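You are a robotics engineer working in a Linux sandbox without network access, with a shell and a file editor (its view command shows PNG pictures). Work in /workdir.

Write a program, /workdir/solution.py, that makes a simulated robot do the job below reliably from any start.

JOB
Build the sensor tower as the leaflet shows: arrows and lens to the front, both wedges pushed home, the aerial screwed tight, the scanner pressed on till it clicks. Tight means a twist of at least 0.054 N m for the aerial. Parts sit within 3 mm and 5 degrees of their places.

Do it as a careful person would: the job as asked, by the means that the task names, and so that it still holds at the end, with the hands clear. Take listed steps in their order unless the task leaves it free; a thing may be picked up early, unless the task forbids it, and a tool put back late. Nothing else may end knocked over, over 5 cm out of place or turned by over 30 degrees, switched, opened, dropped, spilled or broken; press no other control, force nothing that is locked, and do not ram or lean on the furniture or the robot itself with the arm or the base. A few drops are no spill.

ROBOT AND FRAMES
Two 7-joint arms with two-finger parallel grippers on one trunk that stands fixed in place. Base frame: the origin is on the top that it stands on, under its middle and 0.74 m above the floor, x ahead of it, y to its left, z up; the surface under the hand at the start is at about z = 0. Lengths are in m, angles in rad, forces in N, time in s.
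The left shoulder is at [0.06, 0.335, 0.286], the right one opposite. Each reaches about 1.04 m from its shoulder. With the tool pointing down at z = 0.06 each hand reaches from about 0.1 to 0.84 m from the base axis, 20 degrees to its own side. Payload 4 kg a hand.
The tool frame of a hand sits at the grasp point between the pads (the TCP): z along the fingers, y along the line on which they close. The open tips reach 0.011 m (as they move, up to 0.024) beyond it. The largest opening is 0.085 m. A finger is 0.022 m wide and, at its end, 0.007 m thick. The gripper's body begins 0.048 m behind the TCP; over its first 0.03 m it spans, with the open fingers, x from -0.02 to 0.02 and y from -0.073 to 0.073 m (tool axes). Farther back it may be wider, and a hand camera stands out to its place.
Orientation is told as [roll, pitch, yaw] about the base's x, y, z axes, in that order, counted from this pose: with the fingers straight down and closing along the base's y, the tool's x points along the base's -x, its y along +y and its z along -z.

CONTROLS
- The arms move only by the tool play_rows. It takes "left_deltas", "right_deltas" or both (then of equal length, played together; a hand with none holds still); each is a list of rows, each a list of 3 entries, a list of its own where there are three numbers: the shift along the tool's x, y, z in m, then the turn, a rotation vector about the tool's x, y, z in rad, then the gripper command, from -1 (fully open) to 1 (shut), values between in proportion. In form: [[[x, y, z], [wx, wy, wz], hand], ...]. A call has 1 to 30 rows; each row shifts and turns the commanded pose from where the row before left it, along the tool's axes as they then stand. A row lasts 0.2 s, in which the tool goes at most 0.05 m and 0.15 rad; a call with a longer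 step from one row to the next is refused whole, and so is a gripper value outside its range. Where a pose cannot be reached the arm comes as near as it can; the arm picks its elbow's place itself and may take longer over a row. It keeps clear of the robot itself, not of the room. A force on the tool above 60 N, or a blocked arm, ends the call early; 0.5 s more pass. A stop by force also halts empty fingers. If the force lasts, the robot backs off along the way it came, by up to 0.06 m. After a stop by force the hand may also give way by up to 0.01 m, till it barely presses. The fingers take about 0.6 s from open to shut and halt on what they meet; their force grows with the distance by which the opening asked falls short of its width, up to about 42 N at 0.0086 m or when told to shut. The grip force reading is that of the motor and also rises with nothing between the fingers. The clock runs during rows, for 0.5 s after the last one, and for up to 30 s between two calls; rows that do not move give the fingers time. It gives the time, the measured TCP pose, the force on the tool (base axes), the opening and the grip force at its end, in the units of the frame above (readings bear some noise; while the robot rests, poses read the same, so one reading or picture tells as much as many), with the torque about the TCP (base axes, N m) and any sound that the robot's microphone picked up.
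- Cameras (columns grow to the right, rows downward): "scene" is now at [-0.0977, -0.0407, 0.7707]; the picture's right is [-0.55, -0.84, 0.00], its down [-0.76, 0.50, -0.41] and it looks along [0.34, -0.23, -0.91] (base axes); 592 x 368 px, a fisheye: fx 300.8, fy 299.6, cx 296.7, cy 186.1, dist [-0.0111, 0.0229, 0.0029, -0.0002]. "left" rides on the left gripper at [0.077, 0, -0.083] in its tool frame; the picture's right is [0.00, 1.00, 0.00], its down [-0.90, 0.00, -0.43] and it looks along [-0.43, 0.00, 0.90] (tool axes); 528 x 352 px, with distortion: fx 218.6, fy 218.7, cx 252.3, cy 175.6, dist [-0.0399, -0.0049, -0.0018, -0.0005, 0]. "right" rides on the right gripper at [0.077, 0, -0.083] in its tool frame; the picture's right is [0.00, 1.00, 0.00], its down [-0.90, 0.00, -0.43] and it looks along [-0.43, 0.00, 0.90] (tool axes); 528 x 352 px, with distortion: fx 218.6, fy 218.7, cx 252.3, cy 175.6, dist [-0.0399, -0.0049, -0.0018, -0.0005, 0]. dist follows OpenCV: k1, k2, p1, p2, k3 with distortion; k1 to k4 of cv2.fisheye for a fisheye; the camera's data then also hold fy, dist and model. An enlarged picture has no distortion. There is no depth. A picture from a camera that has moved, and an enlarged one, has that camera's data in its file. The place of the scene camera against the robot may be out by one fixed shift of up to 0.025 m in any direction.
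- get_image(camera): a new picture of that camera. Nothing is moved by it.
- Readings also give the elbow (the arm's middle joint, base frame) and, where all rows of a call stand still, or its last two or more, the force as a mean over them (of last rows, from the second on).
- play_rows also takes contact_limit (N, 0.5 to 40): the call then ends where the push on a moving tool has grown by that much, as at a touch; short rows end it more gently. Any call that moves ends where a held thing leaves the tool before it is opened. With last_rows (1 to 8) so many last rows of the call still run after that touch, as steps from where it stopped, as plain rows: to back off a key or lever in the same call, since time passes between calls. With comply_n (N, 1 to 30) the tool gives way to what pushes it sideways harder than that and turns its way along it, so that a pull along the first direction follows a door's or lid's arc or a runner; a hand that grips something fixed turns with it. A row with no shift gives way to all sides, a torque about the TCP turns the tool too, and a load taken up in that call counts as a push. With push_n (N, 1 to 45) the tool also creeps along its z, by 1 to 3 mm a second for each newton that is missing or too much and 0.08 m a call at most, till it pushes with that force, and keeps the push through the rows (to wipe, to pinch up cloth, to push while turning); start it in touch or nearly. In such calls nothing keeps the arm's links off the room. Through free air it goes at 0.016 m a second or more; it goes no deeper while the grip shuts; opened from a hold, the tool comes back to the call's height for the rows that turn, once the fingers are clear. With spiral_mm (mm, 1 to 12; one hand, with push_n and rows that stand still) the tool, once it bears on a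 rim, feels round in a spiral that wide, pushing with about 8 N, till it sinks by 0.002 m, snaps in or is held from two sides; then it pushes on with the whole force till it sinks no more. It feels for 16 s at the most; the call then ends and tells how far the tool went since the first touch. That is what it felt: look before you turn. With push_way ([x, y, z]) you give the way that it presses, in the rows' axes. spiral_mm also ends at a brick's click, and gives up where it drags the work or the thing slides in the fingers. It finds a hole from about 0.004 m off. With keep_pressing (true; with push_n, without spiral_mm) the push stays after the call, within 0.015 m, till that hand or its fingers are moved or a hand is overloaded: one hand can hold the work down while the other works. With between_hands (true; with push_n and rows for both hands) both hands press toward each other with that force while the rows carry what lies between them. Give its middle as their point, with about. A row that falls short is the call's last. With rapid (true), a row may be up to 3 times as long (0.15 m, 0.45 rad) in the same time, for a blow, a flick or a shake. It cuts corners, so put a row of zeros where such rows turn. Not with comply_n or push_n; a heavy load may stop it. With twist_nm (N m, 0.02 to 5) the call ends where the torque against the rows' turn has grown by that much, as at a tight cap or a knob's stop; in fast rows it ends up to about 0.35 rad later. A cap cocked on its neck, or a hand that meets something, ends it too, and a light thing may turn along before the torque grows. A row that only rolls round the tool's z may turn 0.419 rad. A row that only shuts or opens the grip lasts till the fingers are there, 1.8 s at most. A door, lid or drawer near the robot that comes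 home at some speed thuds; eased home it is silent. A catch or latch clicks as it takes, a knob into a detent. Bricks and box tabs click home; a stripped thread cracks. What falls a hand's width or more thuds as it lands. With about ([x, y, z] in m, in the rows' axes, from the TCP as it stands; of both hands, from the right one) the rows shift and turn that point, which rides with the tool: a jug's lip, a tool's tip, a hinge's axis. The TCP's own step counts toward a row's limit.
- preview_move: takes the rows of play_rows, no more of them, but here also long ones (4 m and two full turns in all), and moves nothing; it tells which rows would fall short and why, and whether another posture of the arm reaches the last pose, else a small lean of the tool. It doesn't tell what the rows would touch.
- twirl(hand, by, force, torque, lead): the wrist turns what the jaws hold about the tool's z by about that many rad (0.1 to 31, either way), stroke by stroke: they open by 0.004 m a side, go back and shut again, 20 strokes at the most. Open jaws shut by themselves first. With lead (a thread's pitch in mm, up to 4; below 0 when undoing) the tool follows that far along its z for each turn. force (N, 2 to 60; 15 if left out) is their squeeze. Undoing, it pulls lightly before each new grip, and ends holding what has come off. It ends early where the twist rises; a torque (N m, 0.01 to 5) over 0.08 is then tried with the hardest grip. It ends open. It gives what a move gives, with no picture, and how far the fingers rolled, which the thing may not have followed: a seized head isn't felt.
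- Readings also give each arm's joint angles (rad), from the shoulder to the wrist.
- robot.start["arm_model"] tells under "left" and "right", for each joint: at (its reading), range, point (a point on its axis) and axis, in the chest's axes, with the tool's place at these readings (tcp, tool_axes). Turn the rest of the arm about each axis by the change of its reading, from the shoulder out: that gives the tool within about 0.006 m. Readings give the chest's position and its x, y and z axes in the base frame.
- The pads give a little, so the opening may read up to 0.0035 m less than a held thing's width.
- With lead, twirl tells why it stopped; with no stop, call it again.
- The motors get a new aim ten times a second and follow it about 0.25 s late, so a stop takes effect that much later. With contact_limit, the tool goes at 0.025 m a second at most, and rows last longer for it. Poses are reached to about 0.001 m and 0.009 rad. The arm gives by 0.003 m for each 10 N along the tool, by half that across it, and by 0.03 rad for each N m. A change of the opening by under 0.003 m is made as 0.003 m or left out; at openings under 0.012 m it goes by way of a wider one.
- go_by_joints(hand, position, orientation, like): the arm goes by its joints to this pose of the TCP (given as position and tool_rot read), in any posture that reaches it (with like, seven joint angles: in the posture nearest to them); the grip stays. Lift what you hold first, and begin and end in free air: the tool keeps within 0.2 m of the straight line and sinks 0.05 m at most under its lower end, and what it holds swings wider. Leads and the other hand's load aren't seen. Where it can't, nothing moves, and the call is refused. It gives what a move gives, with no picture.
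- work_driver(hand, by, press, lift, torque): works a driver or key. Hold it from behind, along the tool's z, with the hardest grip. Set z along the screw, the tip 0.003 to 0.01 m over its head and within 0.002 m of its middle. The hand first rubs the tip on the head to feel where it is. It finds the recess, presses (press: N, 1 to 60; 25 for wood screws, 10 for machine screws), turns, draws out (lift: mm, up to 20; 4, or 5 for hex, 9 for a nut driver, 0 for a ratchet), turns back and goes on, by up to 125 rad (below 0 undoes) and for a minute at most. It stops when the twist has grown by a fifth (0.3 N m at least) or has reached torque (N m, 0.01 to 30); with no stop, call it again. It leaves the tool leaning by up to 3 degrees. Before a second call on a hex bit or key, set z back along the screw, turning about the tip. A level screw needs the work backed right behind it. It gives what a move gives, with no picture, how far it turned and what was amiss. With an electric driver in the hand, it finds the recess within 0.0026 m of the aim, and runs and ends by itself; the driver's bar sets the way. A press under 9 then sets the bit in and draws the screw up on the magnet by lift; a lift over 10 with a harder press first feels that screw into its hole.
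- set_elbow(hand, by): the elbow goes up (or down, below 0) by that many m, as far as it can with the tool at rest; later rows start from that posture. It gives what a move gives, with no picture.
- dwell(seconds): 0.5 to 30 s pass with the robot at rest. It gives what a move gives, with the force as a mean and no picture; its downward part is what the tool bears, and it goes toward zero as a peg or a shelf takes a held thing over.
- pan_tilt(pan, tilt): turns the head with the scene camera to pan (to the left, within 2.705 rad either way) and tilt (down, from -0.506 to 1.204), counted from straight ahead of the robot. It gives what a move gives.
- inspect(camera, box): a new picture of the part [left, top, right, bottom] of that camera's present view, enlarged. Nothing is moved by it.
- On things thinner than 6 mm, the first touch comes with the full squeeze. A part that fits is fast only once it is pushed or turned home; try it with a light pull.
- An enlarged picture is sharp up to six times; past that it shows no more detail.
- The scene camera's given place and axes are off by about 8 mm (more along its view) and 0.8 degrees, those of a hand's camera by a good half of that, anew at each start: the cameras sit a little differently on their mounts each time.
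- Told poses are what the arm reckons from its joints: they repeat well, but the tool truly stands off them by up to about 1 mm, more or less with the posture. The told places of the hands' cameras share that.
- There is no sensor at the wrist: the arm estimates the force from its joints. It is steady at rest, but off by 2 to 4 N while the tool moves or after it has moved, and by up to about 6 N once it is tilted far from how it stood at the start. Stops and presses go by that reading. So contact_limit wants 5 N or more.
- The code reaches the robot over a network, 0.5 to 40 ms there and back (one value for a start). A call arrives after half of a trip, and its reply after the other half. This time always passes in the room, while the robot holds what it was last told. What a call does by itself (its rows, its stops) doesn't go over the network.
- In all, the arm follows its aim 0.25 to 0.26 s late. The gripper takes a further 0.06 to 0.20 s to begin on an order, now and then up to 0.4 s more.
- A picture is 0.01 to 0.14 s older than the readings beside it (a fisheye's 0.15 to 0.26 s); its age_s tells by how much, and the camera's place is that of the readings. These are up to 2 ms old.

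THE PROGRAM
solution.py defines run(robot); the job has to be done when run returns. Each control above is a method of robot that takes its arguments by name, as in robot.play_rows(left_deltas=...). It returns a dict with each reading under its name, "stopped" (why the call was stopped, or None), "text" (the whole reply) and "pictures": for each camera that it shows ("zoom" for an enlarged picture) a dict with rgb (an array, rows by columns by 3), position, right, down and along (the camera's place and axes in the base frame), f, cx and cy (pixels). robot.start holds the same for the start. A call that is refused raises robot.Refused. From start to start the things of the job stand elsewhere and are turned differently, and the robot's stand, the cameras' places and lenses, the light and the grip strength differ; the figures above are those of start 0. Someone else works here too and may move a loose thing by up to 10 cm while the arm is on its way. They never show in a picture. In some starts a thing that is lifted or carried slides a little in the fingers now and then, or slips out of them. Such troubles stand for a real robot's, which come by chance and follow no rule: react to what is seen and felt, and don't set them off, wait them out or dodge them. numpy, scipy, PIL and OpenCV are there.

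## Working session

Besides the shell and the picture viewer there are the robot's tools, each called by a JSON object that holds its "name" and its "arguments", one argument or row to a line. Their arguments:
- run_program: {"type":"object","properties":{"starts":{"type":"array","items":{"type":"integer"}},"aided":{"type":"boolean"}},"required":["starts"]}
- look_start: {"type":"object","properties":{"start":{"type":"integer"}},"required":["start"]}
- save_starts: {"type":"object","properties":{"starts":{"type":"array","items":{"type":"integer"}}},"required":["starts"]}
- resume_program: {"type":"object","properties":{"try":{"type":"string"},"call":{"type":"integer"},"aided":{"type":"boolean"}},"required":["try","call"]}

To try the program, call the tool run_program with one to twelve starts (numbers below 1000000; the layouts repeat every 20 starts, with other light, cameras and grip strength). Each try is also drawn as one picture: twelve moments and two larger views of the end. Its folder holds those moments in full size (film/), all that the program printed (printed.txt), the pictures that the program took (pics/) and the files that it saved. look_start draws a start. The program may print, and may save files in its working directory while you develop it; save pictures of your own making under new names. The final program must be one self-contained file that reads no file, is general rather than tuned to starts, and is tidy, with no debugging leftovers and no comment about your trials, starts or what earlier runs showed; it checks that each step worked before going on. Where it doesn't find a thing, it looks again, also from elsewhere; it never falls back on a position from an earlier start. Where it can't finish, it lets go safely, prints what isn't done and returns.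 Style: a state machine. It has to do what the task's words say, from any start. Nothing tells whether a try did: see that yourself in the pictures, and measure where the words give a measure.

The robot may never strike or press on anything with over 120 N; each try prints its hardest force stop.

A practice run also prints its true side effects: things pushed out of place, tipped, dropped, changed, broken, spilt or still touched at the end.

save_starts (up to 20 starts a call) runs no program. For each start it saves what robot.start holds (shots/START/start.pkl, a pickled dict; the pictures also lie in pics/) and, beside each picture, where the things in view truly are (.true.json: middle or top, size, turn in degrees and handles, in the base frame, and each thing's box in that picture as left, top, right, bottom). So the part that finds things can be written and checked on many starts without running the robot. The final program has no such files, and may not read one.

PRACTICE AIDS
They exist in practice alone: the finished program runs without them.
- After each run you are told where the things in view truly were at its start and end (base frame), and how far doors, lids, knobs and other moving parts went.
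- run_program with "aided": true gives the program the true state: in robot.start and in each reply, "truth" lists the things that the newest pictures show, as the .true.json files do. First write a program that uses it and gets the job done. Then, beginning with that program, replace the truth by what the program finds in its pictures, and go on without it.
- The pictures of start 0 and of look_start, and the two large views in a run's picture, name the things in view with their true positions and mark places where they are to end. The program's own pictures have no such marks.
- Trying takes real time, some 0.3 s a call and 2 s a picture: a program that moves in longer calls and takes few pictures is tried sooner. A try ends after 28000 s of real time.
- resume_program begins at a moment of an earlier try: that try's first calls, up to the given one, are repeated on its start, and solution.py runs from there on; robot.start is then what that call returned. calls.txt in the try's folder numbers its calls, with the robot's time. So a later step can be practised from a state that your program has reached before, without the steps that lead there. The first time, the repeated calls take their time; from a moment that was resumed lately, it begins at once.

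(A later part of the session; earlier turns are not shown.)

View /workdir/runs/003_start1/film.png

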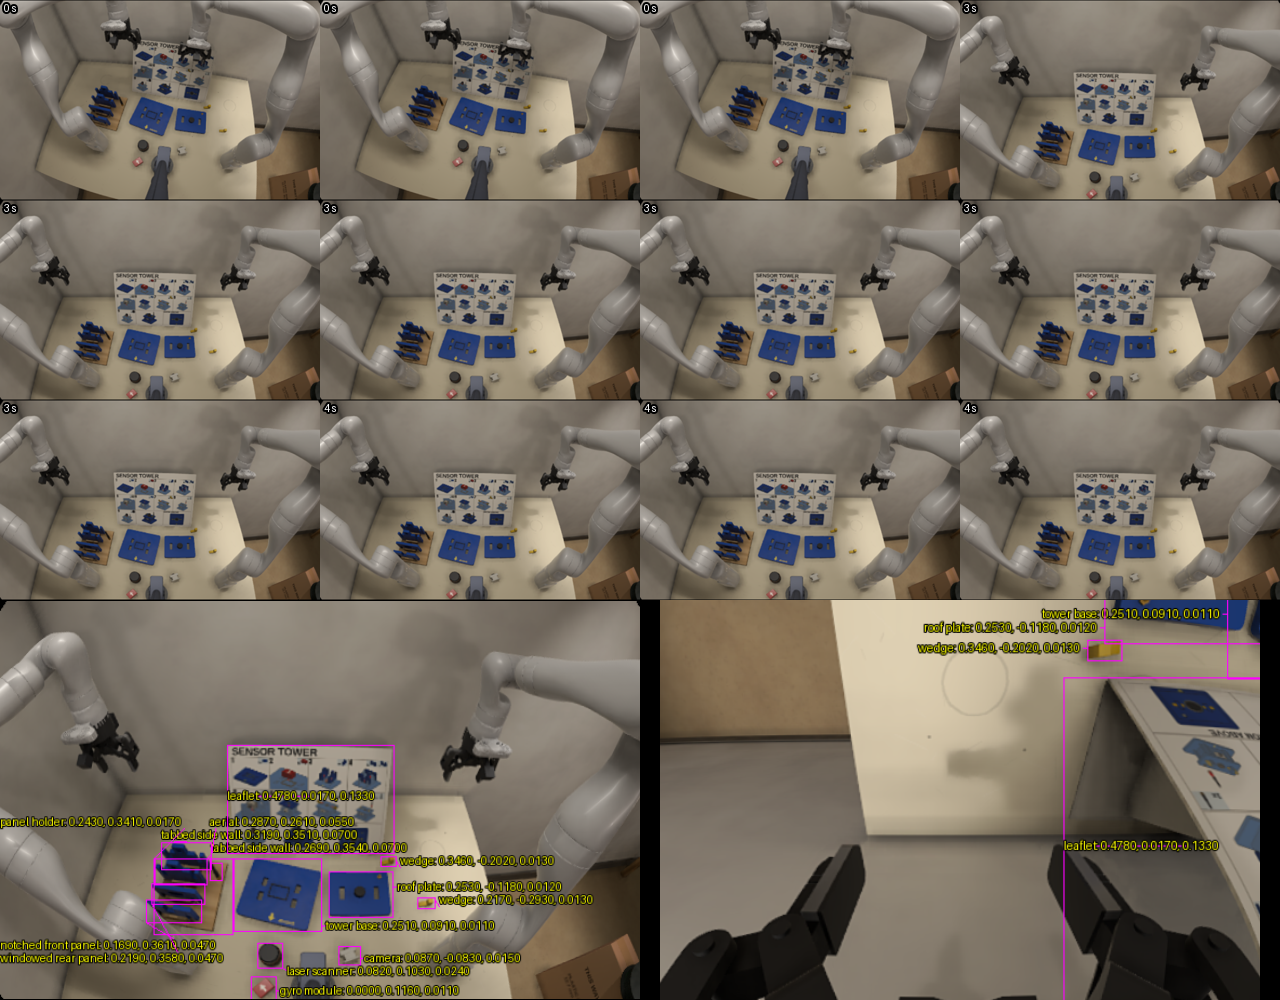

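View /workdir/runs/003_start1/pics/004_zoom.png

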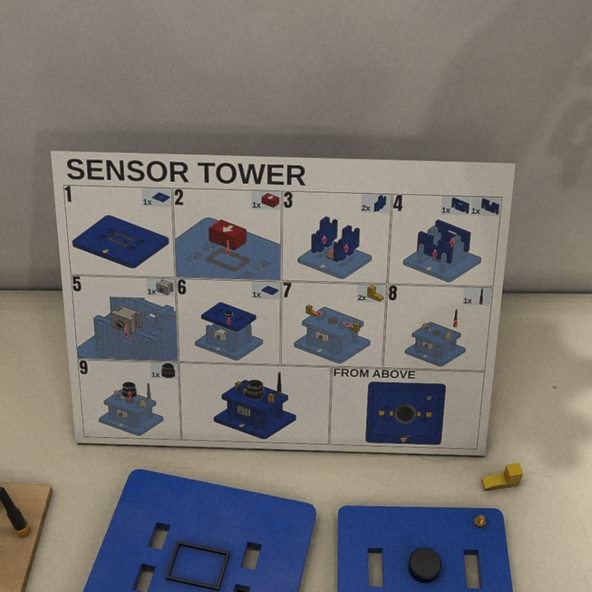

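```bash
cd /workdir; cat > mont.py <<'E'
import sys,cv2,numpy as np
# mont.py out cols scale files...
out,cols,sc=sys.argv[1],int(sys.argv[2]),float(sys.argv[3])
ims=[cv2.imread(f) for f in sys.argv[4:]]
ims=[cv2.resize(i,None,fx=sc,fy=sc,interpolation=cv2.INTER_CUBIC if sc>1 else cv2.INTER_AREA) for i in ims]
for i,f in zip(ims,sys.argv[4:]): cv2.putText(i,f.split('/')[-1][:-4],(3,12),0,0.4,(0,255,255),1)
h=max(i.shape[0] for i in ims);w=max(i.shape[1] for i in ims)
rows=(len(ims)+cols-1)//cols
M=np.zeros((rows*h,cols*w,3),np.uint8)
for k,i in enumerate(ims): M[k//cols*h:k//cols*h+i.shape[0],k%cols*w:k%cols*w+i.shape[1]]=i
cv2.imwrite(out,M)
E
python3 mont.py m.png 2 1 runs/003_start1/pics/00[5-9]_zoom.png runs/003_start1/pics/010_zoom.png
```

```text
(no output)
```

View /workdir/m.png

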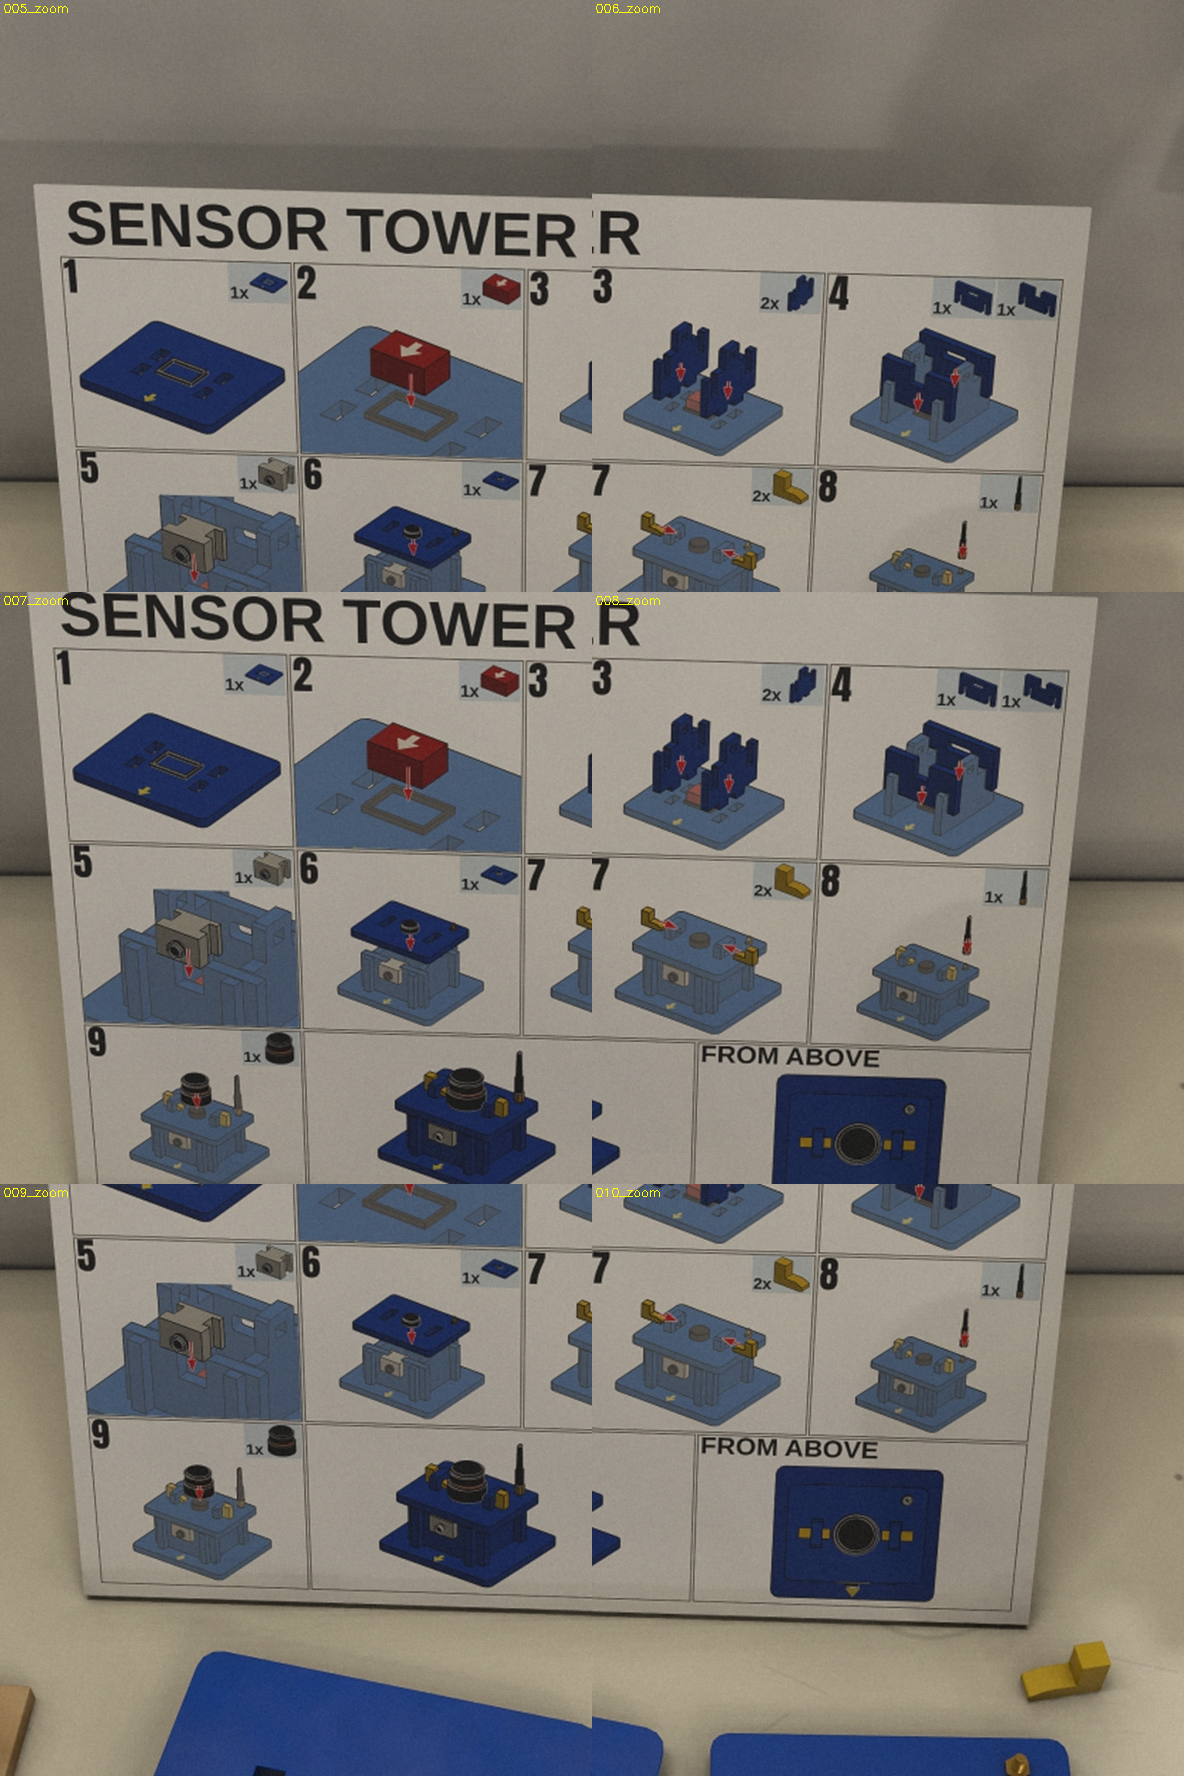

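```bash
mkdir -p /workdir/dev; cd /workdir; cat > dev/lib0.py <<'E'
import numpy as np, cv2, pickle
from scipy.spatial.transform import Rotation as Rot
R0=np.diag([-1.,1,-1])
def Rrpy(r): return Rot.from_euler('xyz',r).as_matrix()@R0
def rpy(R): return Rot.from_matrix(R@R0).as_euler('xyz')
def Rz(a): return Rot.from_rotvec([0,0,a]).as_matrix()
def Ry(a): return Rot.from_rotvec([0,a,0]).as_matrix()
def Rx(a): return Rot.from_rotvec([a,0,0]).as_matrix()
def down(yaw,pitch=0.,roll=0.): return Rz(yaw)@Ry(pitch)@Rx(roll)@R0
CAMP=np.array([0.077,0,-0.083]); a_=np.radians(25.48)
CAMR=np.array([[0,1,0],[-np.cos(a_),0,-np.sin(a_)],[-np.sin(a_),0,np.cos(a_)]]).T
D=np.radians
class Bot:
    def __init__(s,robot):
        s.r=robot; s.last=robot.start; s.grip={'left':-1,'right':-1}; s.log=[]
        for h in s.grip:
            if s.last[h+'_grip_force']>5: s.grip[h]=1
    def pose(s,h): return np.array(s.last[h+'_position']),Rrpy(s.last[h+'_tool_rot'])
    def rows(s,h,p1,R1,step=0.04,turn=0.14,g=None):
        p,R=s.pose(h); p1=np.array(p1,float)
        w=Rot.from_matrix(R.T@R1).as_rotvec()
        n=max(1,int(np.ceil(max(np.linalg.norm(p1-p)/step,np.linalg.norm(w)/turn))))
        out=[]
        for i in range(n):
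            Ri=R@Rot.from_rotvec(w*i/n).as_matrix()
            out.append([(Ri.T@(p1-p)/n).tolist(),(w/n).tolist(),s.grip[h] if g is None else g])
        return out
    def play(s,h,rows,**k):
        for i in range(0,len(rows),30):
            s.last=s.r.play_rows(**{h+'_deltas':rows[i:i+30]},**k)
            if s.last['stopped']: print('STOP',s.last['stopped']); break
        s.grip[h]=rows[-1][2]
        return s.last
    def move(s,h,p,R=None,step=0.04,turn=0.14,g=None,quiet=False,**k):
        if R is None: R=s.pose(h)[1]
        s.play(h,s.rows(h,p,R,step,turn,g),**k)
        q,Q=s.pose(h)
        if not quiet: print(f"move {h} t={s.last['t']} to {np.round(p,4)} err {np.round((q-p)*1e3,1)} rot {np.round(np.degrees(Rot.from_matrix(Q@R.T).as_rotvec()),2)} F {s.last[h+'_ft_force']} M {s.last[h+'_moment']} gap {s.last[h+'_finger_gap']} gf {s.last[h+'_grip_force']} q {s.last[h+'_joint angles']}")
        return s.last
    def setgrip(s,h,g,n=1):
        s.play(h,[[[0,0,0],[0,0,0],g]]*n); print('grip',h,g,s.last[h+'_finger_gap'],s.last[h+'_grip_force'],s.last[h+'_ft_force'],s.last['t'])
    def campose(s,target,dist,yaw,tilt):
        # tilt: angle of optical axis from straight down
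        R=down(yaw,-(tilt-a_)); C=R@CAMR
        return np.array(target)-C[:,2]*dist-R@CAMP,R
    def pic(s,cam,tag=''):
        r=s.r.get_image(camera=cam); p=r['pictures'][cam]; s.keep(cam,p,tag); return p
    def keep(s,cam,p,tag):
        s.log.append(dict(cam=cam,tag=tag,pic=p,read={k:v for k,v in s.last.items() if k not in('pictures','arm_model')}))
    def zoom(s,cam,box,tag=''):
        r=s.r.inspect(camera=cam,box=[int(round(b)) for b in box]); p=r['pictures']['zoom']; s.keep(cam,p,tag); print(tag,r['text'],p['rgb'].shape,p['f'],p['cx'],p['cy']); return p
    def zoomat(s,cam,X,half,tag=''):
        p,R=s.pose(cam); c=(R@CAMR).T@(np.array(X)-p-R@CAMP)
        u,v=252.3+218.6*c[0]/c[2],175.6+218.6*c[1]/c[2]
        return s.zoom(cam,[max(0,u-half),max(0,v-half),min(528,u+half),min(352,v+half)],tag)
    def save(s): pickle.dump(s.log,open('log.pkl','wb'))
E
cat > dev/e1.py <<'E'
def run(robot):
    b=Bot(robot)
    print(robot.start.get('truth'))
    h='right'
    b.move('left',[0.35,0.42,0.33])
    def view(h,X,d,yaw,tilt,halves,tag):
        p,R=b.campose(X,d,D(yaw),D(tilt)); 
        b.move(h,p,R)
        if not halves: b.pic(h,tag)
        for hf in halves: b.zoomat(h,X,hf,tag)
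    view(h,[0.251,0.091,0.012],0.26,0,0,[100],'base')
    b.pic(h,'base')
    view(h,[0.251,0.091,0.012],0.22,0,35,[70],'base')
    view(h,[0.253,-0.118,0.012],0.22,0,0,[90],'roof')
    view(h,[0.253,-0.118,0.012],0.22,0,45,[90],'roof')
    b.zoomat(h,[0.295,-0.175,0.015],30,'stud')
    view(h,[0.217,-0.293,0.012],0.17,0,0,[40],'wedge')
    view(h,[0.217,-0.293,0.012],0.2,0,55,[40],'wedge')
    b.move(h,[0.15,-0.15,0.15],down(0))
    view(h,[0.087,-0.083,0.015],0.18,0,10,[45],'camera')
    b.move(h,[0.25,-0.15,0.2],down(0))
    view(h,[0.087,-0.083,0.015],0.2,150,50,[45],'camera')
    b.move(h,[0.3,-0.3,0.25],down(0))
    h='left'
    b.move(h,[0.25,0.3,0.3])
    view(h,[0.25,0.35,0.06],0.26,0,30,[110],'holder')
    view(h,[0.25,0.35,0.06],0.26,0,0,[110],'holder')
    view(h,[0.25,0.35,0.06],0.3,90,40,[110],'holder')
    b.zoomat(h,[0.287,0.261,0.055],45,'aerial')
    view(h,[0.082,0.103,0.024],0.2,-150,45,[45],'scanner')
    b.zoomat(h,[0.0,0.116,0.011],35,'gyro')
    b.save()
E
cat dev/lib0.py dev/e1.py > solution.py
```

```text
(no output)
```

{"name": "run_program", "arguments": {
  "starts": [1],
  "aided": true
}}

```text
start 1: the program ran to its end; ended at 40 s after 33 calls; force stops 0; side effects: none; picture: runs/004_start1/film.png
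truly, at the start (base frame, m): tower base middle [0.251, 0.091, 0.011], turned -102.0 degrees; gyro module middle [0.0, 0.116, 0.011], turned 135.0 degrees; tabbed side wall middle [0.269, 0.354, 0.07], turned -94.0 degrees; tabbed side wall middle [0.319, 0.351, 0.07], turned -94.0 degrees; notched front panel middle [0.169, 0.361, 0.047], turned -94.0 degrees; windowed rear panel middle [0.219, 0.358, 0.047], turned -94.0 degrees; camera middle [0.087, -0.083, 0.015], turned 111.0 degrees; roof plate middle [0.253, -0.118, 0.012], turned -91.0 degrees; wedge middle [0.217, -0.293, 0.013], turned -88.0 degrees; wedge middle [0.346, -0.202, 0.013], turned -80.0 degrees; laser scanner middle [0.082, 0.103, 0.024], turned -77.0 degrees; aerial middle [0.287, 0.261, 0.055], turned -94.0 degrees; leaflet middle [0.478, 0.017, 0.133], turned -92.0 degrees; panel holder middle [0.243, 0.341, 0.017], turned -94.0 degrees
truly, at the end (base frame, m): tower base middle [0.251, 0.091, 0.011], turned -102.0 degrees; gyro module middle [0.0, 0.116, 0.011], turned 135.0 degrees; tabbed side wall middle [0.269, 0.354, 0.07], turned -94.0 degrees; tabbed side wall middle [0.319, 0.351, 0.07], turned -94.0 degrees; notched front panel middle [0.169, 0.361, 0.047], turned -94.0 degrees; windowed rear panel middle [0.219, 0.358, 0.047], turned -94.0 degrees; camera middle [0.087, -0.083, 0.015], turned 111.0 degrees; roof plate middle [0.253, -0.118, 0.012], turned -91.0 degrees; wedge middle [0.217, -0.293, 0.013], turned -88.0 degrees; wedge middle [0.346, -0.202, 0.013], turned -80.0 degrees; laser scanner middle [0.082, 0.103, 0.024], turned -77.0 degrees; aerial middle [0.287, 0.261, 0.055], turned -94.0 degrees; panel holder middle [0.243, 0.341, 0.017], turned -94.0 degrees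; leaflet middle [0.478, 0.017, 0.133], turned -92.0 degrees
.997, 0.983, 1.555]
move right t=17.7 to [ 0.1078 -0.083   0.0917] err [-1.   0.6  0.2] rot [-0.    0.33  0.11] F [1.1, -2.2, 0.4] M [0.4, 0.1, 0.0] gap 0.0853 gf 0.0 q [0.215, 0.864, -1.346, 2.327, 0.84, 0.798, 1.011]
camera 3.92 times; it has an f, cx and cy of its own (354, 528, 3) 857.3 264.9 171.3
move right t=19.2 to [ 0.25 -0.15  0.2 ] err [-0.5 -0.7  0.1] rot [0.23 0.11 0.17] F [0.0, -1.6, 0.1] M [0.35, -0.04, 0.02] gap 0.0853 gf 0.1 q [-0.389, 0.721, -1.78, 2.183, 0.749, 1.241, 1.398]
move right t=23.7 to [ 0.1292 -0.1074  0.1   ] err [ 0.9  0.5 -0.7] rot [-0.28  0.03 -0.11] F [0.7, -0.2, -1.3] M [0.17, 0.21, 0.11] gap 0.0853 gf 0.1 q [0.187, 1.831, -2.327, 2.459, 1.14, 1.81, 3.067]
camera 3.92 times; it has an f, cx and cy of its own (354, 528, 3) 857.3 260.9 171.3
move right t=28.1 to [ 0.3  -0.3   0.25] err [-0.9 -0.5  0.7] rot [ 0.    0.   -0.23] F [0.1, -1.1, -1.8] M [0.24, 0.12, 0.03] gap 0.0853 gf 0.0 q [-0.836, 1.051, -2.204, 2.119, 0.791, 1.751, 1.607]
move left t=29.4 to [0.25 0.3  0.3 ] err [ 0.3 -0.5  0.2] rot [ 0.29 -0.06  0.12] F [-0.4, 1.2, -0.3] M [-0.23, -0.24, -0.08] gap 0.0853 gf 0.0 q [-1.532, 0.531, -2.265, 2.082, 0.41, 1.433, 2.272]
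move left t=30.6 to [0.2033 0.35   0.2085] err [ 14.1 -15.4  28.1] rot [-0.51  1.2  -0.04] F [0.5, -1.4, -0.4] M [0.24, -0.08, 0.17] gap 0.0853 gf 0.0 q [-1.658, 0.672, -2.342, 2.347, 0.52, 1.288, 2.201]
holder 1.57 times; it has an f, cx and cy of its own (354, 528, 3) 342.6 241.1 205.2
move left t=32.8 to [0.2838 0.35   0.2119] err [-0.4  1.  -0.1] rot [ 0.31  0.02 -0.26] F [0.0, 0.0, -0.5] M [-0.09, -0.14, 0.06] gap 0.0853 gf 0.1 q [-0.953, 0.806, -1.506, 1.957, 0.527, 1.569, 2.335]
holder 1.57 times; it has an f, cx and cy of its own (354, 528, 3) 343.9 265.8 175.6
move left t=36.0 to [0.25   0.2525 0.2288] err [ 0.9 -0.2  0.3] rot [0.21 0.   0.47] F [-0.9, -0.8, -0.4] M [0.2, -0.35, -0.19] gap 0.0853 gf 0.0 q [-1.36, 0.009, -1.981, 2.176, 0.237, 1.133, 0.82]
holder 1.57 times; it has an f, cx and cy of its own (354, 528, 3) 344.2 264.2 177.3
aerial 3.88 times; it has an f, cx and cy of its own (354, 528, 3) 847.9 390.8 426.2
move left t=40.4 to [0.1176 0.1236 0.1129] err [-1.5 -1.1  1.2] rot [-0.24  0.21 -0.36] F [-0.2, 0.3, -0.6] M [-0.19, -0.09, 0.04] gap 0.0853 gf 0.2 q [-1.443, -0.487, -1.845, 2.503, -0.92, 1.007, -0.187]
scanner 3.92 times; it has an f, cx and cy of its own (354, 528, 3) 857.3 265.1 187.0
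gyro 5.01 times; it has an f, cx and cy of its own (354, 528, 3) 1095.0 487.6 28.1
```

```bash
cd /workdir; ls runs/004_start1 runs/004_start1/pics | grep -v json; head -c 5000 runs/004_start1/printed.txt | tail -c 2500; python3 mont.py m.png 3 1.2 $(ls runs/004_start1/pics/*.png | grep -v 000_ | head -9);  python3 mont.py m2.png 3 1.2 $(ls runs/004_start1/pics/*.png | grep -v 000_ | tail -n +10)
```

```text
runs/004_start1:
calls.txt
film
film.png
log.pkl
pics
printed.txt
solution.py

runs/004_start1/pics:
000_left.png
000_right.png
000_scene.png
003_zoom.png
004_right.png
007_zoom.png
009_zoom.png
011_zoom.png
012_zoom.png
015_zoom.png
017_zoom.png
020_zoom.png
024_zoom.png
029_zoom.png
031_zoom.png
034_zoom.png
035_zoom.png
037_zoom.png
038_zoom.png
1231] err [ 0.2 -1.  -0.5] rot [-0.    0.07  0.11] F [-0.9, -0.4, -2.0] M [0.22, 0.02, 0.06] gap 0.0853 gf 0.1 q [1.183, 0.536, -0.202, 1.827, 0.375, 0.787, 1.522]
base 2.51 times; it has an f, cx and cy of its own (354, 528, 3) 548.0 262.1 175.5
move right t=7.9 to [ 0.2868 -0.118   0.1239] err [-0.4 -0.7  0.9] rot [ 0.36 -0.04 -0.34] F [2.1, -2.1, 0.2] M [0.33, 0.39, -0.06] gap 0.0853 gf 0.0 q [0.208, 0.592, -0.454, 1.902, -0.021, 1.056, 2.513]
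roof 1.94 times; it has an f, cx and cy of its own (354, 528, 3) 423.7 264.4 175.6
move right t=10.3 to [ 0.1977 -0.118   0.1151] err [-0.  -0.1 -0.8] rot [-0.27  0.1   0.53] F [-0.7, 0.7, 0.8] M [0.03, -0.26, 0.03] gap 0.0853 gf 0.0 q [1.445, 0.222, 0.049, 2.52, 0.787, 0.464, 1.033]
roof 1.94 times; it has an f, cx and cy of its own (354, 528, 3) 423.7 264.4 175.6
stud 5.85 times; it has an f, cx and cy of its own (354, 528, 3) 1277.9 560.3 9.4
move right t=13.7 to [ 0.2508 -0.293   0.0739] err [-1.6  0.4  0.4] rot [ 0.67 -0.1  -0.55] F [0.5, -0.2, -0.7] M [0.09, 0.17, 0.04] gap 0.0853 gf 0.1 q [-0.716, 1.141, -1.398, 2.224, 0.853, 1.274, 1.871]
wedge 4.42 times; it has an f, cx and cy of its own (354, 528, 3) 965.5 274.1 165.9
move right t=15.0 to [ 0.1611 -0.293   0.0924] err [ 62.1  -0.2 -13.2] rot [-0.06 38.34 -0.19] F [0.3, -1.0, -0.2] M [0.39, 0.01, -0.14] gap 0.0853 gf 0.2 q [-0.742, 0.929, -1.508, 2.527, 1.026, 1.019, 1.569]
wedge 4.41 times; it has an f, cx and cy of its own (354, 528, 3) 963.9 260.8 126.0
move right t=15.8 to [ 0.15 -0.15  0.15] err [  69.9 -133.4  -65.2] rot [-0.11  8.19 -0.11] F [0.8, -2.4, -0.6] M [0.58, 0.15, -0.17] gap 0.0853 gf 0.1 q [-0.709, 0.881, -1.511, 2.532, 0.997, 0.983, 1.555]
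move right t=17.7 to [ 0.1078 -0.083   0.0917] err [-1.   0.6  0.2] rot [-0.    0.33  0.11] F [1.1, -2.2, 0.4] M [0.4, 0.1, 0.0] gap 0.0853 gf 0.0 q [0.215, 0.864, -1.346, 2.327, 0.84, 0.798, 1.011]
camera 3.92 times; it has an f, cx and cy of its own (354, 528, 3) 857.3 264.9 171.3
move right t=19.2 to [ 0.25 -0.15  0.2 ] err [-0.5 -0.7  0.1] rot [0.23 0.11 0.17] F [0.0, -1.6, 0.1] M [0.35, -0.04, 0.02] gap 0.0853 gf 0.1 q [-0.389, 0.721, -1.78, 2.183, 0.749, 1.241, 1.398]
move right t=23.7 to [ 0.1292 -0.1074  0.1   ] err [ 0.9  0.5 -0.7] rot [-0.28  0.03 -0.11] F [0.7, -0.2, -1.3] M [0.17, 0.21, 0.11] gap 0.0853 gf 0.1 q [0.187, 1.831, -2.327, 2.459, 1.14, 1.81, 3.067]
camera 3.92 times; it has an f, cx and cy of its own (354, 528, 3) 857.3 260.9 171.3
move right t=28.1 to [ 0.3  -0.3   0.25] err 
```

View /workdir/m.png

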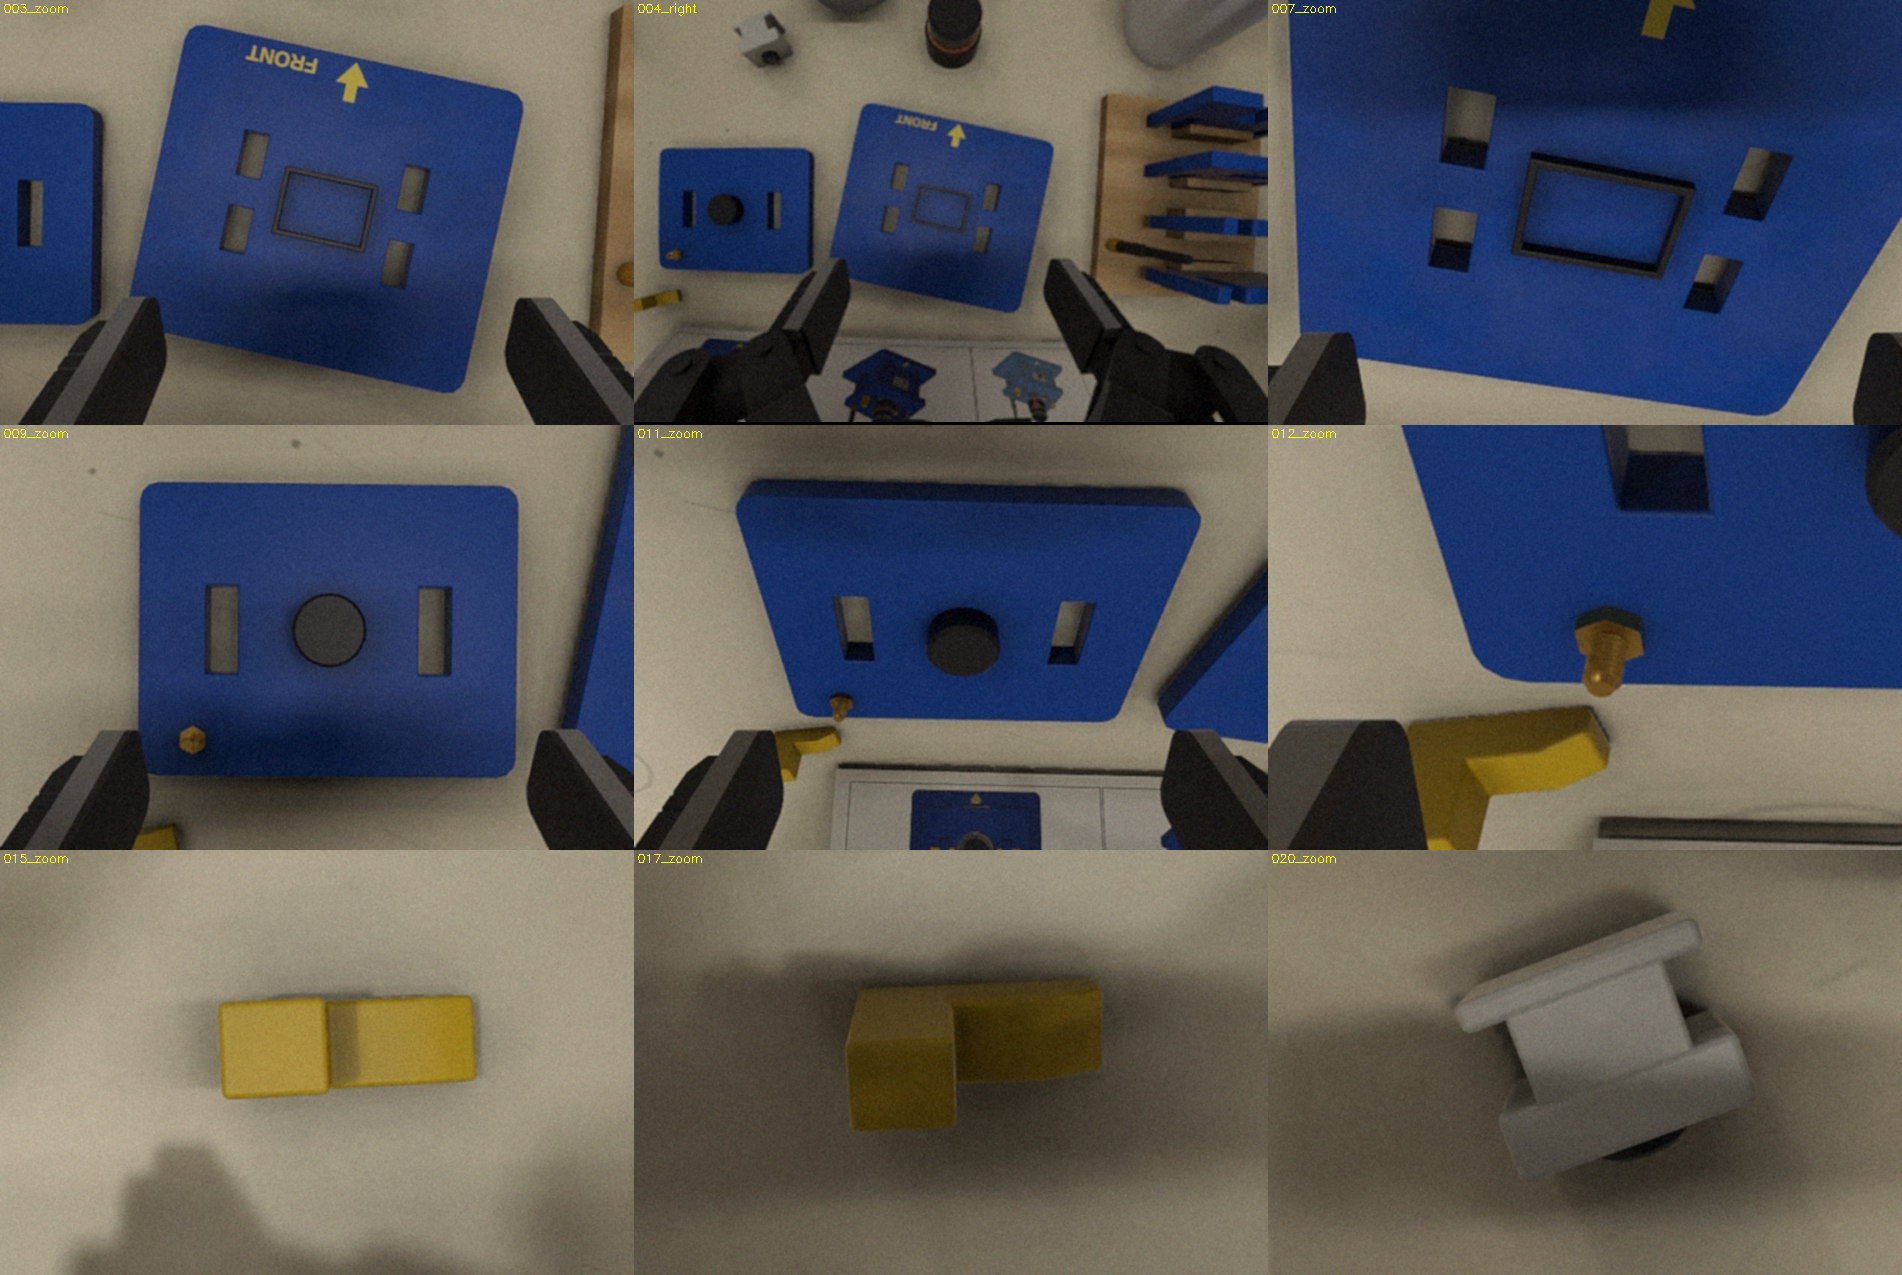

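View /workdir/m2.png

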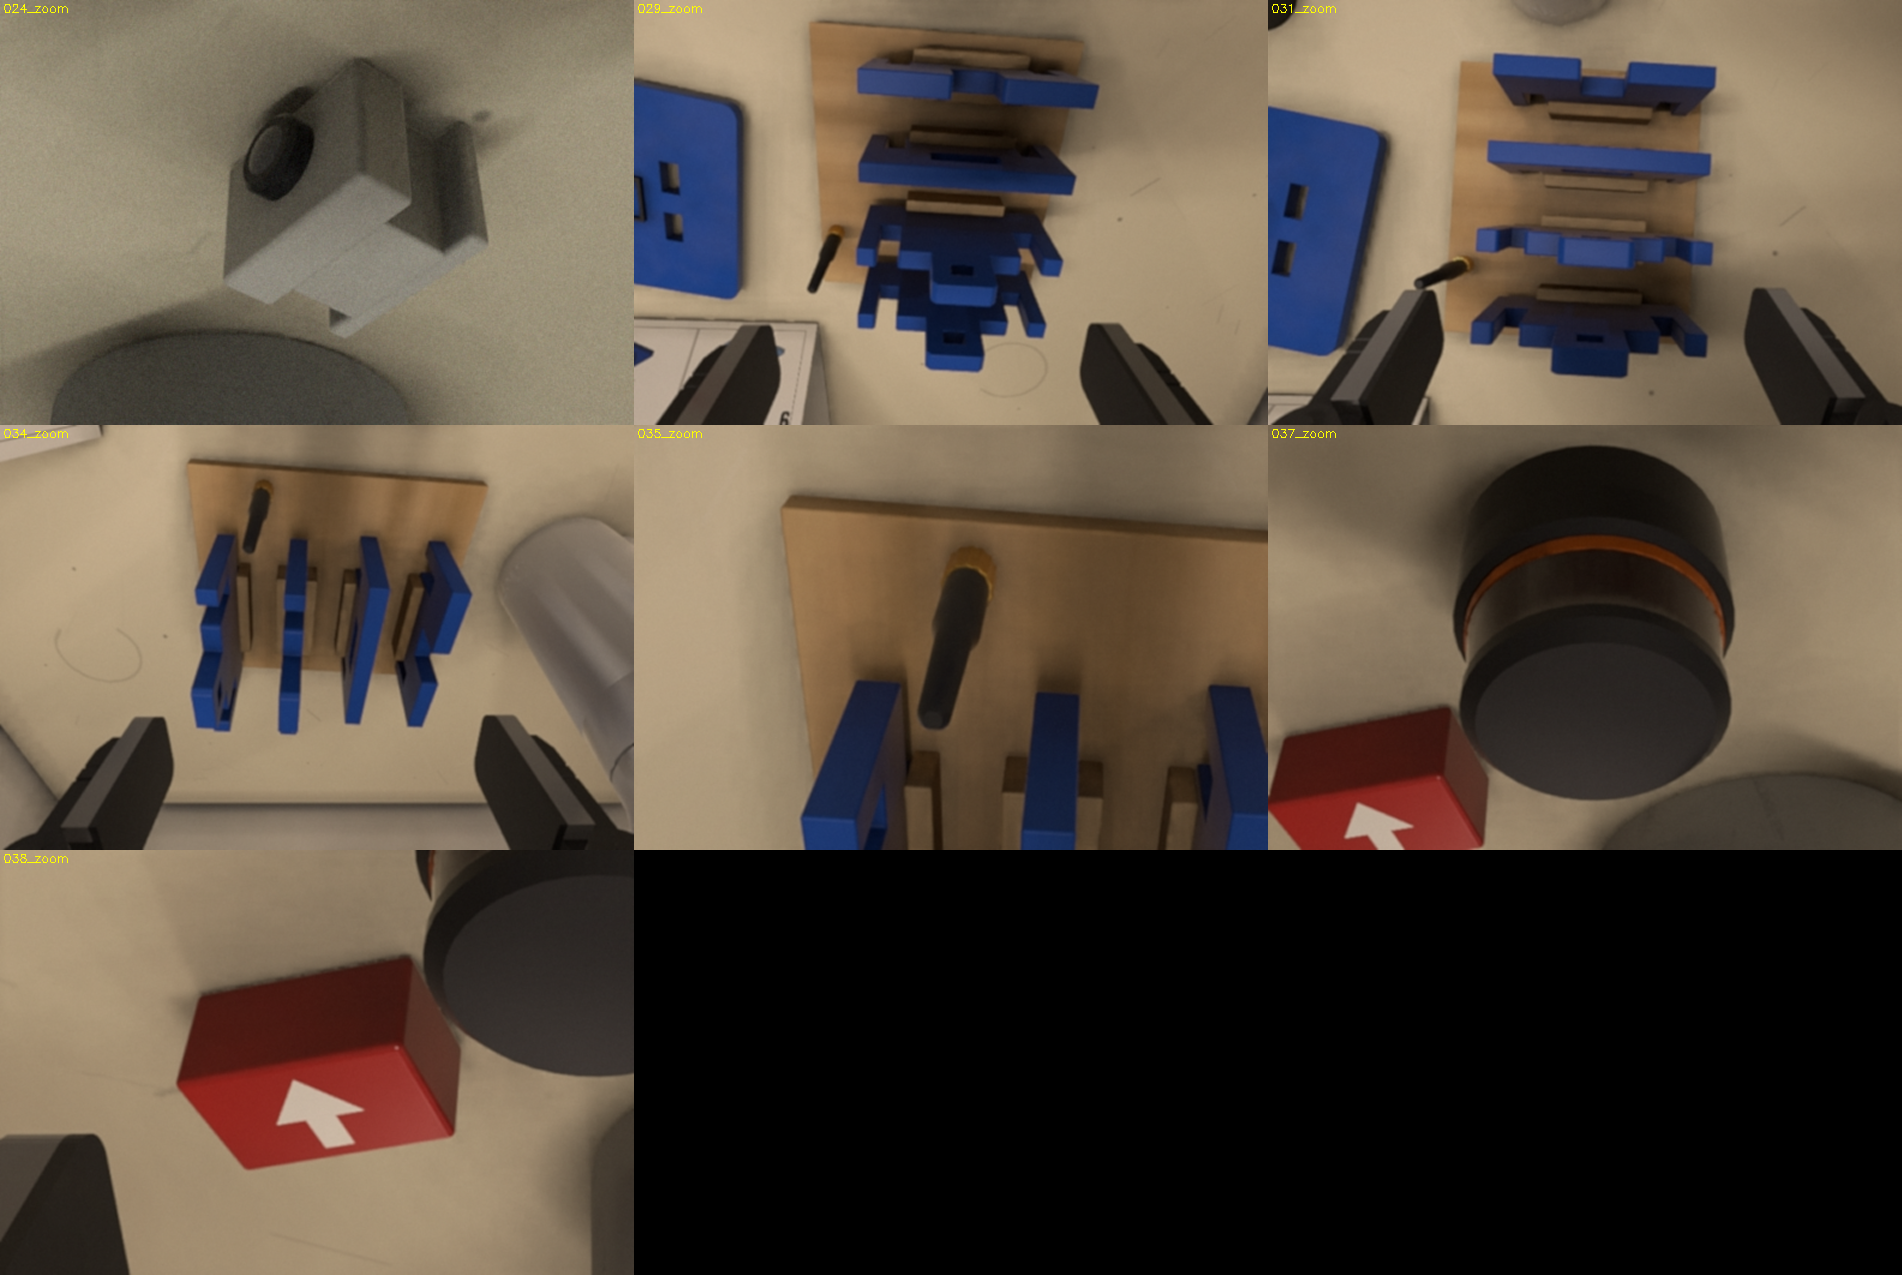

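```bash
cd /workdir; cat > dev/e2.py <<'E'
def run(robot):
    b=Bot(robot)
    L,R_='left','right'
    X=np.array([0.25,0.10,0.2])
    p,R=b.campose(X,0.24,D(90),D(85))
    b.move(R_,[0.35,-0.2,0.3])
    b.move(R_,p,R)
    yaw=D(-94+180)
    ex=np.array([np.cos(D(-94)),np.sin(D(-94)),0])
    for name,c,z,off in [('wall',[0.269,0.354],0.118,0),('rear',[0.219,0.358],0.072,0),('front',[0.169,0.361],0.072,0.03),('aerial',[0.287,0.261],0.08,0)]:
        g=np.array([c[0],c[1],z])+off*ex
        b.move(L,[0.28,0.28,0.26],down(yaw),g=0.2)
        b.move(L,g+[0,0,0.08],down(yaw))
        b.pic(L,name+'_above')
        b.move(L,g,step=0.02,R=down(yaw))
        b.setgrip(L,1)
        b.pic(L,name+'_gripped')
        b.move(L,g+[0,0,0.06],step=0.01,R=down(yaw))
        b.move(L,[0.28,0.28,0.27],down(yaw))
        b.move(L,X+[0,0,0.045 if name=='wall' else 0.025],down(0))
        b.pic(L,name+'_held')
        b.zoomat(R_,X,75,name+'_side')
        if name=='aerial':
            b.zoomat(R_,X+[0,0,-0.03],25,name+'_side')
            b.move(L,X+[0,0.03,0.02],down(0,0,D(-50)))
            b.zoomat(R_,X+[0,-0.02,-0.02],30,name+'_under')
        else:
            for dx in(-0.035,0.035):
                for dz in ((-0.03,0.03) if name=='wall' else (0,)):
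                    b.zoomat(R_,X+[dx,0,dz],40,name+'_side')
        b.move(L,[0.28,0.28,0.27],down(yaw))
        b.move(L,g+[0,0,0.04],down(yaw))
        b.move(L,g,down(yaw),step=0.01,contact_limit=10)
        b.setgrip(L,0.2)
        b.move(L,g+[0,0,0.1],down(yaw))
    b.save()
E
cat dev/lib0.py dev/e2.py > solution.py
```

```text
(no output)
```

{"name": "run_program", "arguments": {
  "starts": [1],
  "aided": true
}}

```text
start 1: the program ran to its end; ended at 85 s after 77 calls; force stops 0; side effects: none; picture: runs/005_start1/film.png
truly, at the start (base frame, m): tower base middle [0.251, 0.091, 0.011], turned -102.0 degrees; gyro module middle [0.0, 0.116, 0.011], turned 135.0 degrees; tabbed side wall middle [0.269, 0.354, 0.07], turned -94.0 degrees; tabbed side wall middle [0.319, 0.351, 0.07], turned -94.0 degrees; notched front panel middle [0.169, 0.361, 0.047], turned -94.0 degrees; windowed rear panel middle [0.219, 0.358, 0.047], turned -94.0 degrees; camera middle [0.087, -0.083, 0.015], turned 111.0 degrees; roof plate middle [0.253, -0.118, 0.012], turned -91.0 degrees; wedge middle [0.217, -0.293, 0.013], turned -88.0 degrees; wedge middle [0.346, -0.202, 0.013], turned -80.0 degrees; laser scanner middle [0.082, 0.103, 0.024], turned -77.0 degrees; aerial middle [0.287, 0.261, 0.055], turned -94.0 degrees; leaflet middle [0.478, 0.017, 0.133], turned -92.0 degrees; panel holder middle [0.243, 0.341, 0.017], turned -94.0 degrees
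truly, at the end (base frame, m): tower base middle [0.251, 0.091, 0.011], turned -102.0 degrees; gyro module middle [0.0, 0.116, 0.011], turned 135.0 degrees; tabbed side wall middle [0.269, 0.352, 0.07], turned -94.0 degrees; tabbed side wall middle [0.319, 0.351, 0.07], turned -94.0 degrees; notched front panel middle [0.169, 0.361, 0.047], turned -94.0 degrees; windowed rear panel middle [0.219, 0.358, 0.047], turned -94.0 degrees; camera middle [0.087, -0.083, 0.015], turned 111.0 degrees; roof plate middle [0.253, -0.118, 0.012], turned -91.0 degrees; wedge middle [0.217, -0.293, 0.013], turned -88.0 degrees; wedge middle [0.346, -0.202, 0.013], turned -80.0 degrees; laser scanner middle [0.082, 0.103, 0.024], turned -77.0 degrees; aerial middle [0.287, 0.261, 0.055], turned -104.0 degrees; panel holder middle [0.243, 0.341, 0.017], turned -94.0 degrees; leaflet middle [0.478, 0.017, 0.133], turned -92.0 degrees
5, 1.269, 0.761]
move left t=65.0 to [0.287 0.261 0.16 ] err [ 0.6 -0.1 -0.3] rot [ 0.02  0.23 -0.11] F [0.6, 0.2, -0.1] M [-0.13, 0.01, 0.06] gap 0.0339 gf 0.0 q [-0.866, 0.433, -1.471, 2.32, 0.576, 0.866, 0.648]
move left t=66.4 to [0.287 0.261 0.08 ] err [ 0.8 -0.2  0.4] rot [-0.13 -0.28  0.  ] F [0.2, -0.4, 0.1] M [0.04, -0.18, -0.09] gap 0.0339 gf 0.0 q [-0.469, 0.536, -1.016, 2.457, 0.923, 0.578, 0.332]
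grip left 1 0.0087 30.9 [0.4, -0.3, -0.3] 67.6
move left t=69.3 to [0.287 0.261 0.14 ] err [ 0.2  0.  -0.4] rot [-0.04 -0.51  0.  ] F [-0.6, -0.3, -1.0] M [-0.08, -0.13, -0.13] gap 0.0087 gf 30.7 q [-0.764, 0.426, -1.342, 2.367, 0.625, 0.768, 0.607]
move left t=70.7 to [0.28 0.28 0.27] err [ 0.1 -0.2  0. ] rot [-0.04  0.29  0.  ] F [0.0, -1.0, -0.2] M [-0.05, -0.12, -0.04] gap 0.0087 gf 30.6 q [-1.36, 0.452, -2.023, 2.096, 0.419, 1.285, 0.808]
move left t=73.4 to [0.25  0.1   0.225] err [ 0.2  0.2 -0.3] rot [ 0.17 -0.06 -0.4 ] F [0.0, 1.1, -0.9] M [-0.24, -0.02, -0.06] gap 0.0087 gf 31.1 q [-0.234, 0.572, -1.613, 2.035, 0.62, 1.21, 1.513]
aerial_side 2.33 times; it has an f, cx and cy of its own (354, 528, 3) 508.4 204.9 161.1
aerial_side 7.07 times; it has an f, cx and cy of its own (354, 528, 3) 1545.6 109.8 309.0
STOP stopped in row 7 (left hand): the arm was blocked (upper arm on something outside); the commanded pose is now the measured one
move left t=76.3 to [0.25 0.13 0.22] err [ -1.4 -16.6  -1.2] rot [ 8.29 -0.45 -0.6 ] F [-1.9, 0.5, -0.7] M [-0.25, 0.06, 0.48] gap 0.0087 gf 30.2 q [-0.953, 1.018, -1.969, 2.482, 0.93, 0.628, 1.581]
aerial_under 5.88 times; it has an f, cx and cy of its own (354, 528, 3) 1285.9 135.7 262.9
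move left t=79.3 to [0.28 0.28 0.27] err [-0.6 -0.5  0.3] rot [-0.15  0.3   0.23] F [0.2, -0.5, -2.0] M [-0.03, -0.12, 0.0] gap 0.0087 gf 30.9 q [-1.468, 0.382, -2.039, 2.098, 0.354, 1.246, 0.918]
move left t=80.9 to [0.287 0.261 0.12 ] err [ 1.2  0.3 -0.7] rot [ 0.26 -0.42 -0.29] F [-0.4, 0.1, -0.9] M [-0.09, -0.2, 0.01] gap 0.0087 gf 30.7 q [-0.602, 0.401, -1.131, 2.4, 0.634, 0.658, 0.627]
move left t=83.0 to [0.287 0.261 0.08 ] err [-0.1  0.2  0.9] rot [ 0.23 -0.02  0.12] F [1.4, -0.1, 1.2] M [-0.04, -0.18, 0.19] gap 0.0087 gf 31.1 q [-0.4, 0.485, -0.906, 2.457, 0.833, 0.524, 0.431]
grip left 0.2 0.0345 0.0 [0.2, -0.4, -0.9] 84.1
move left t=85.4 to [0.287 0.261 0.18 ] err [ 0.1 -0.1 -0.9] rot [0.12 0.11 0.  ] F [0.3, -1.1, -0.6] M [0.14, -0.11, -0.1] gap 0.0345 gf 0.0 q [-0.96, 0.291, -1.464, 2.283, 0.386, 0.867, 0.881]
```

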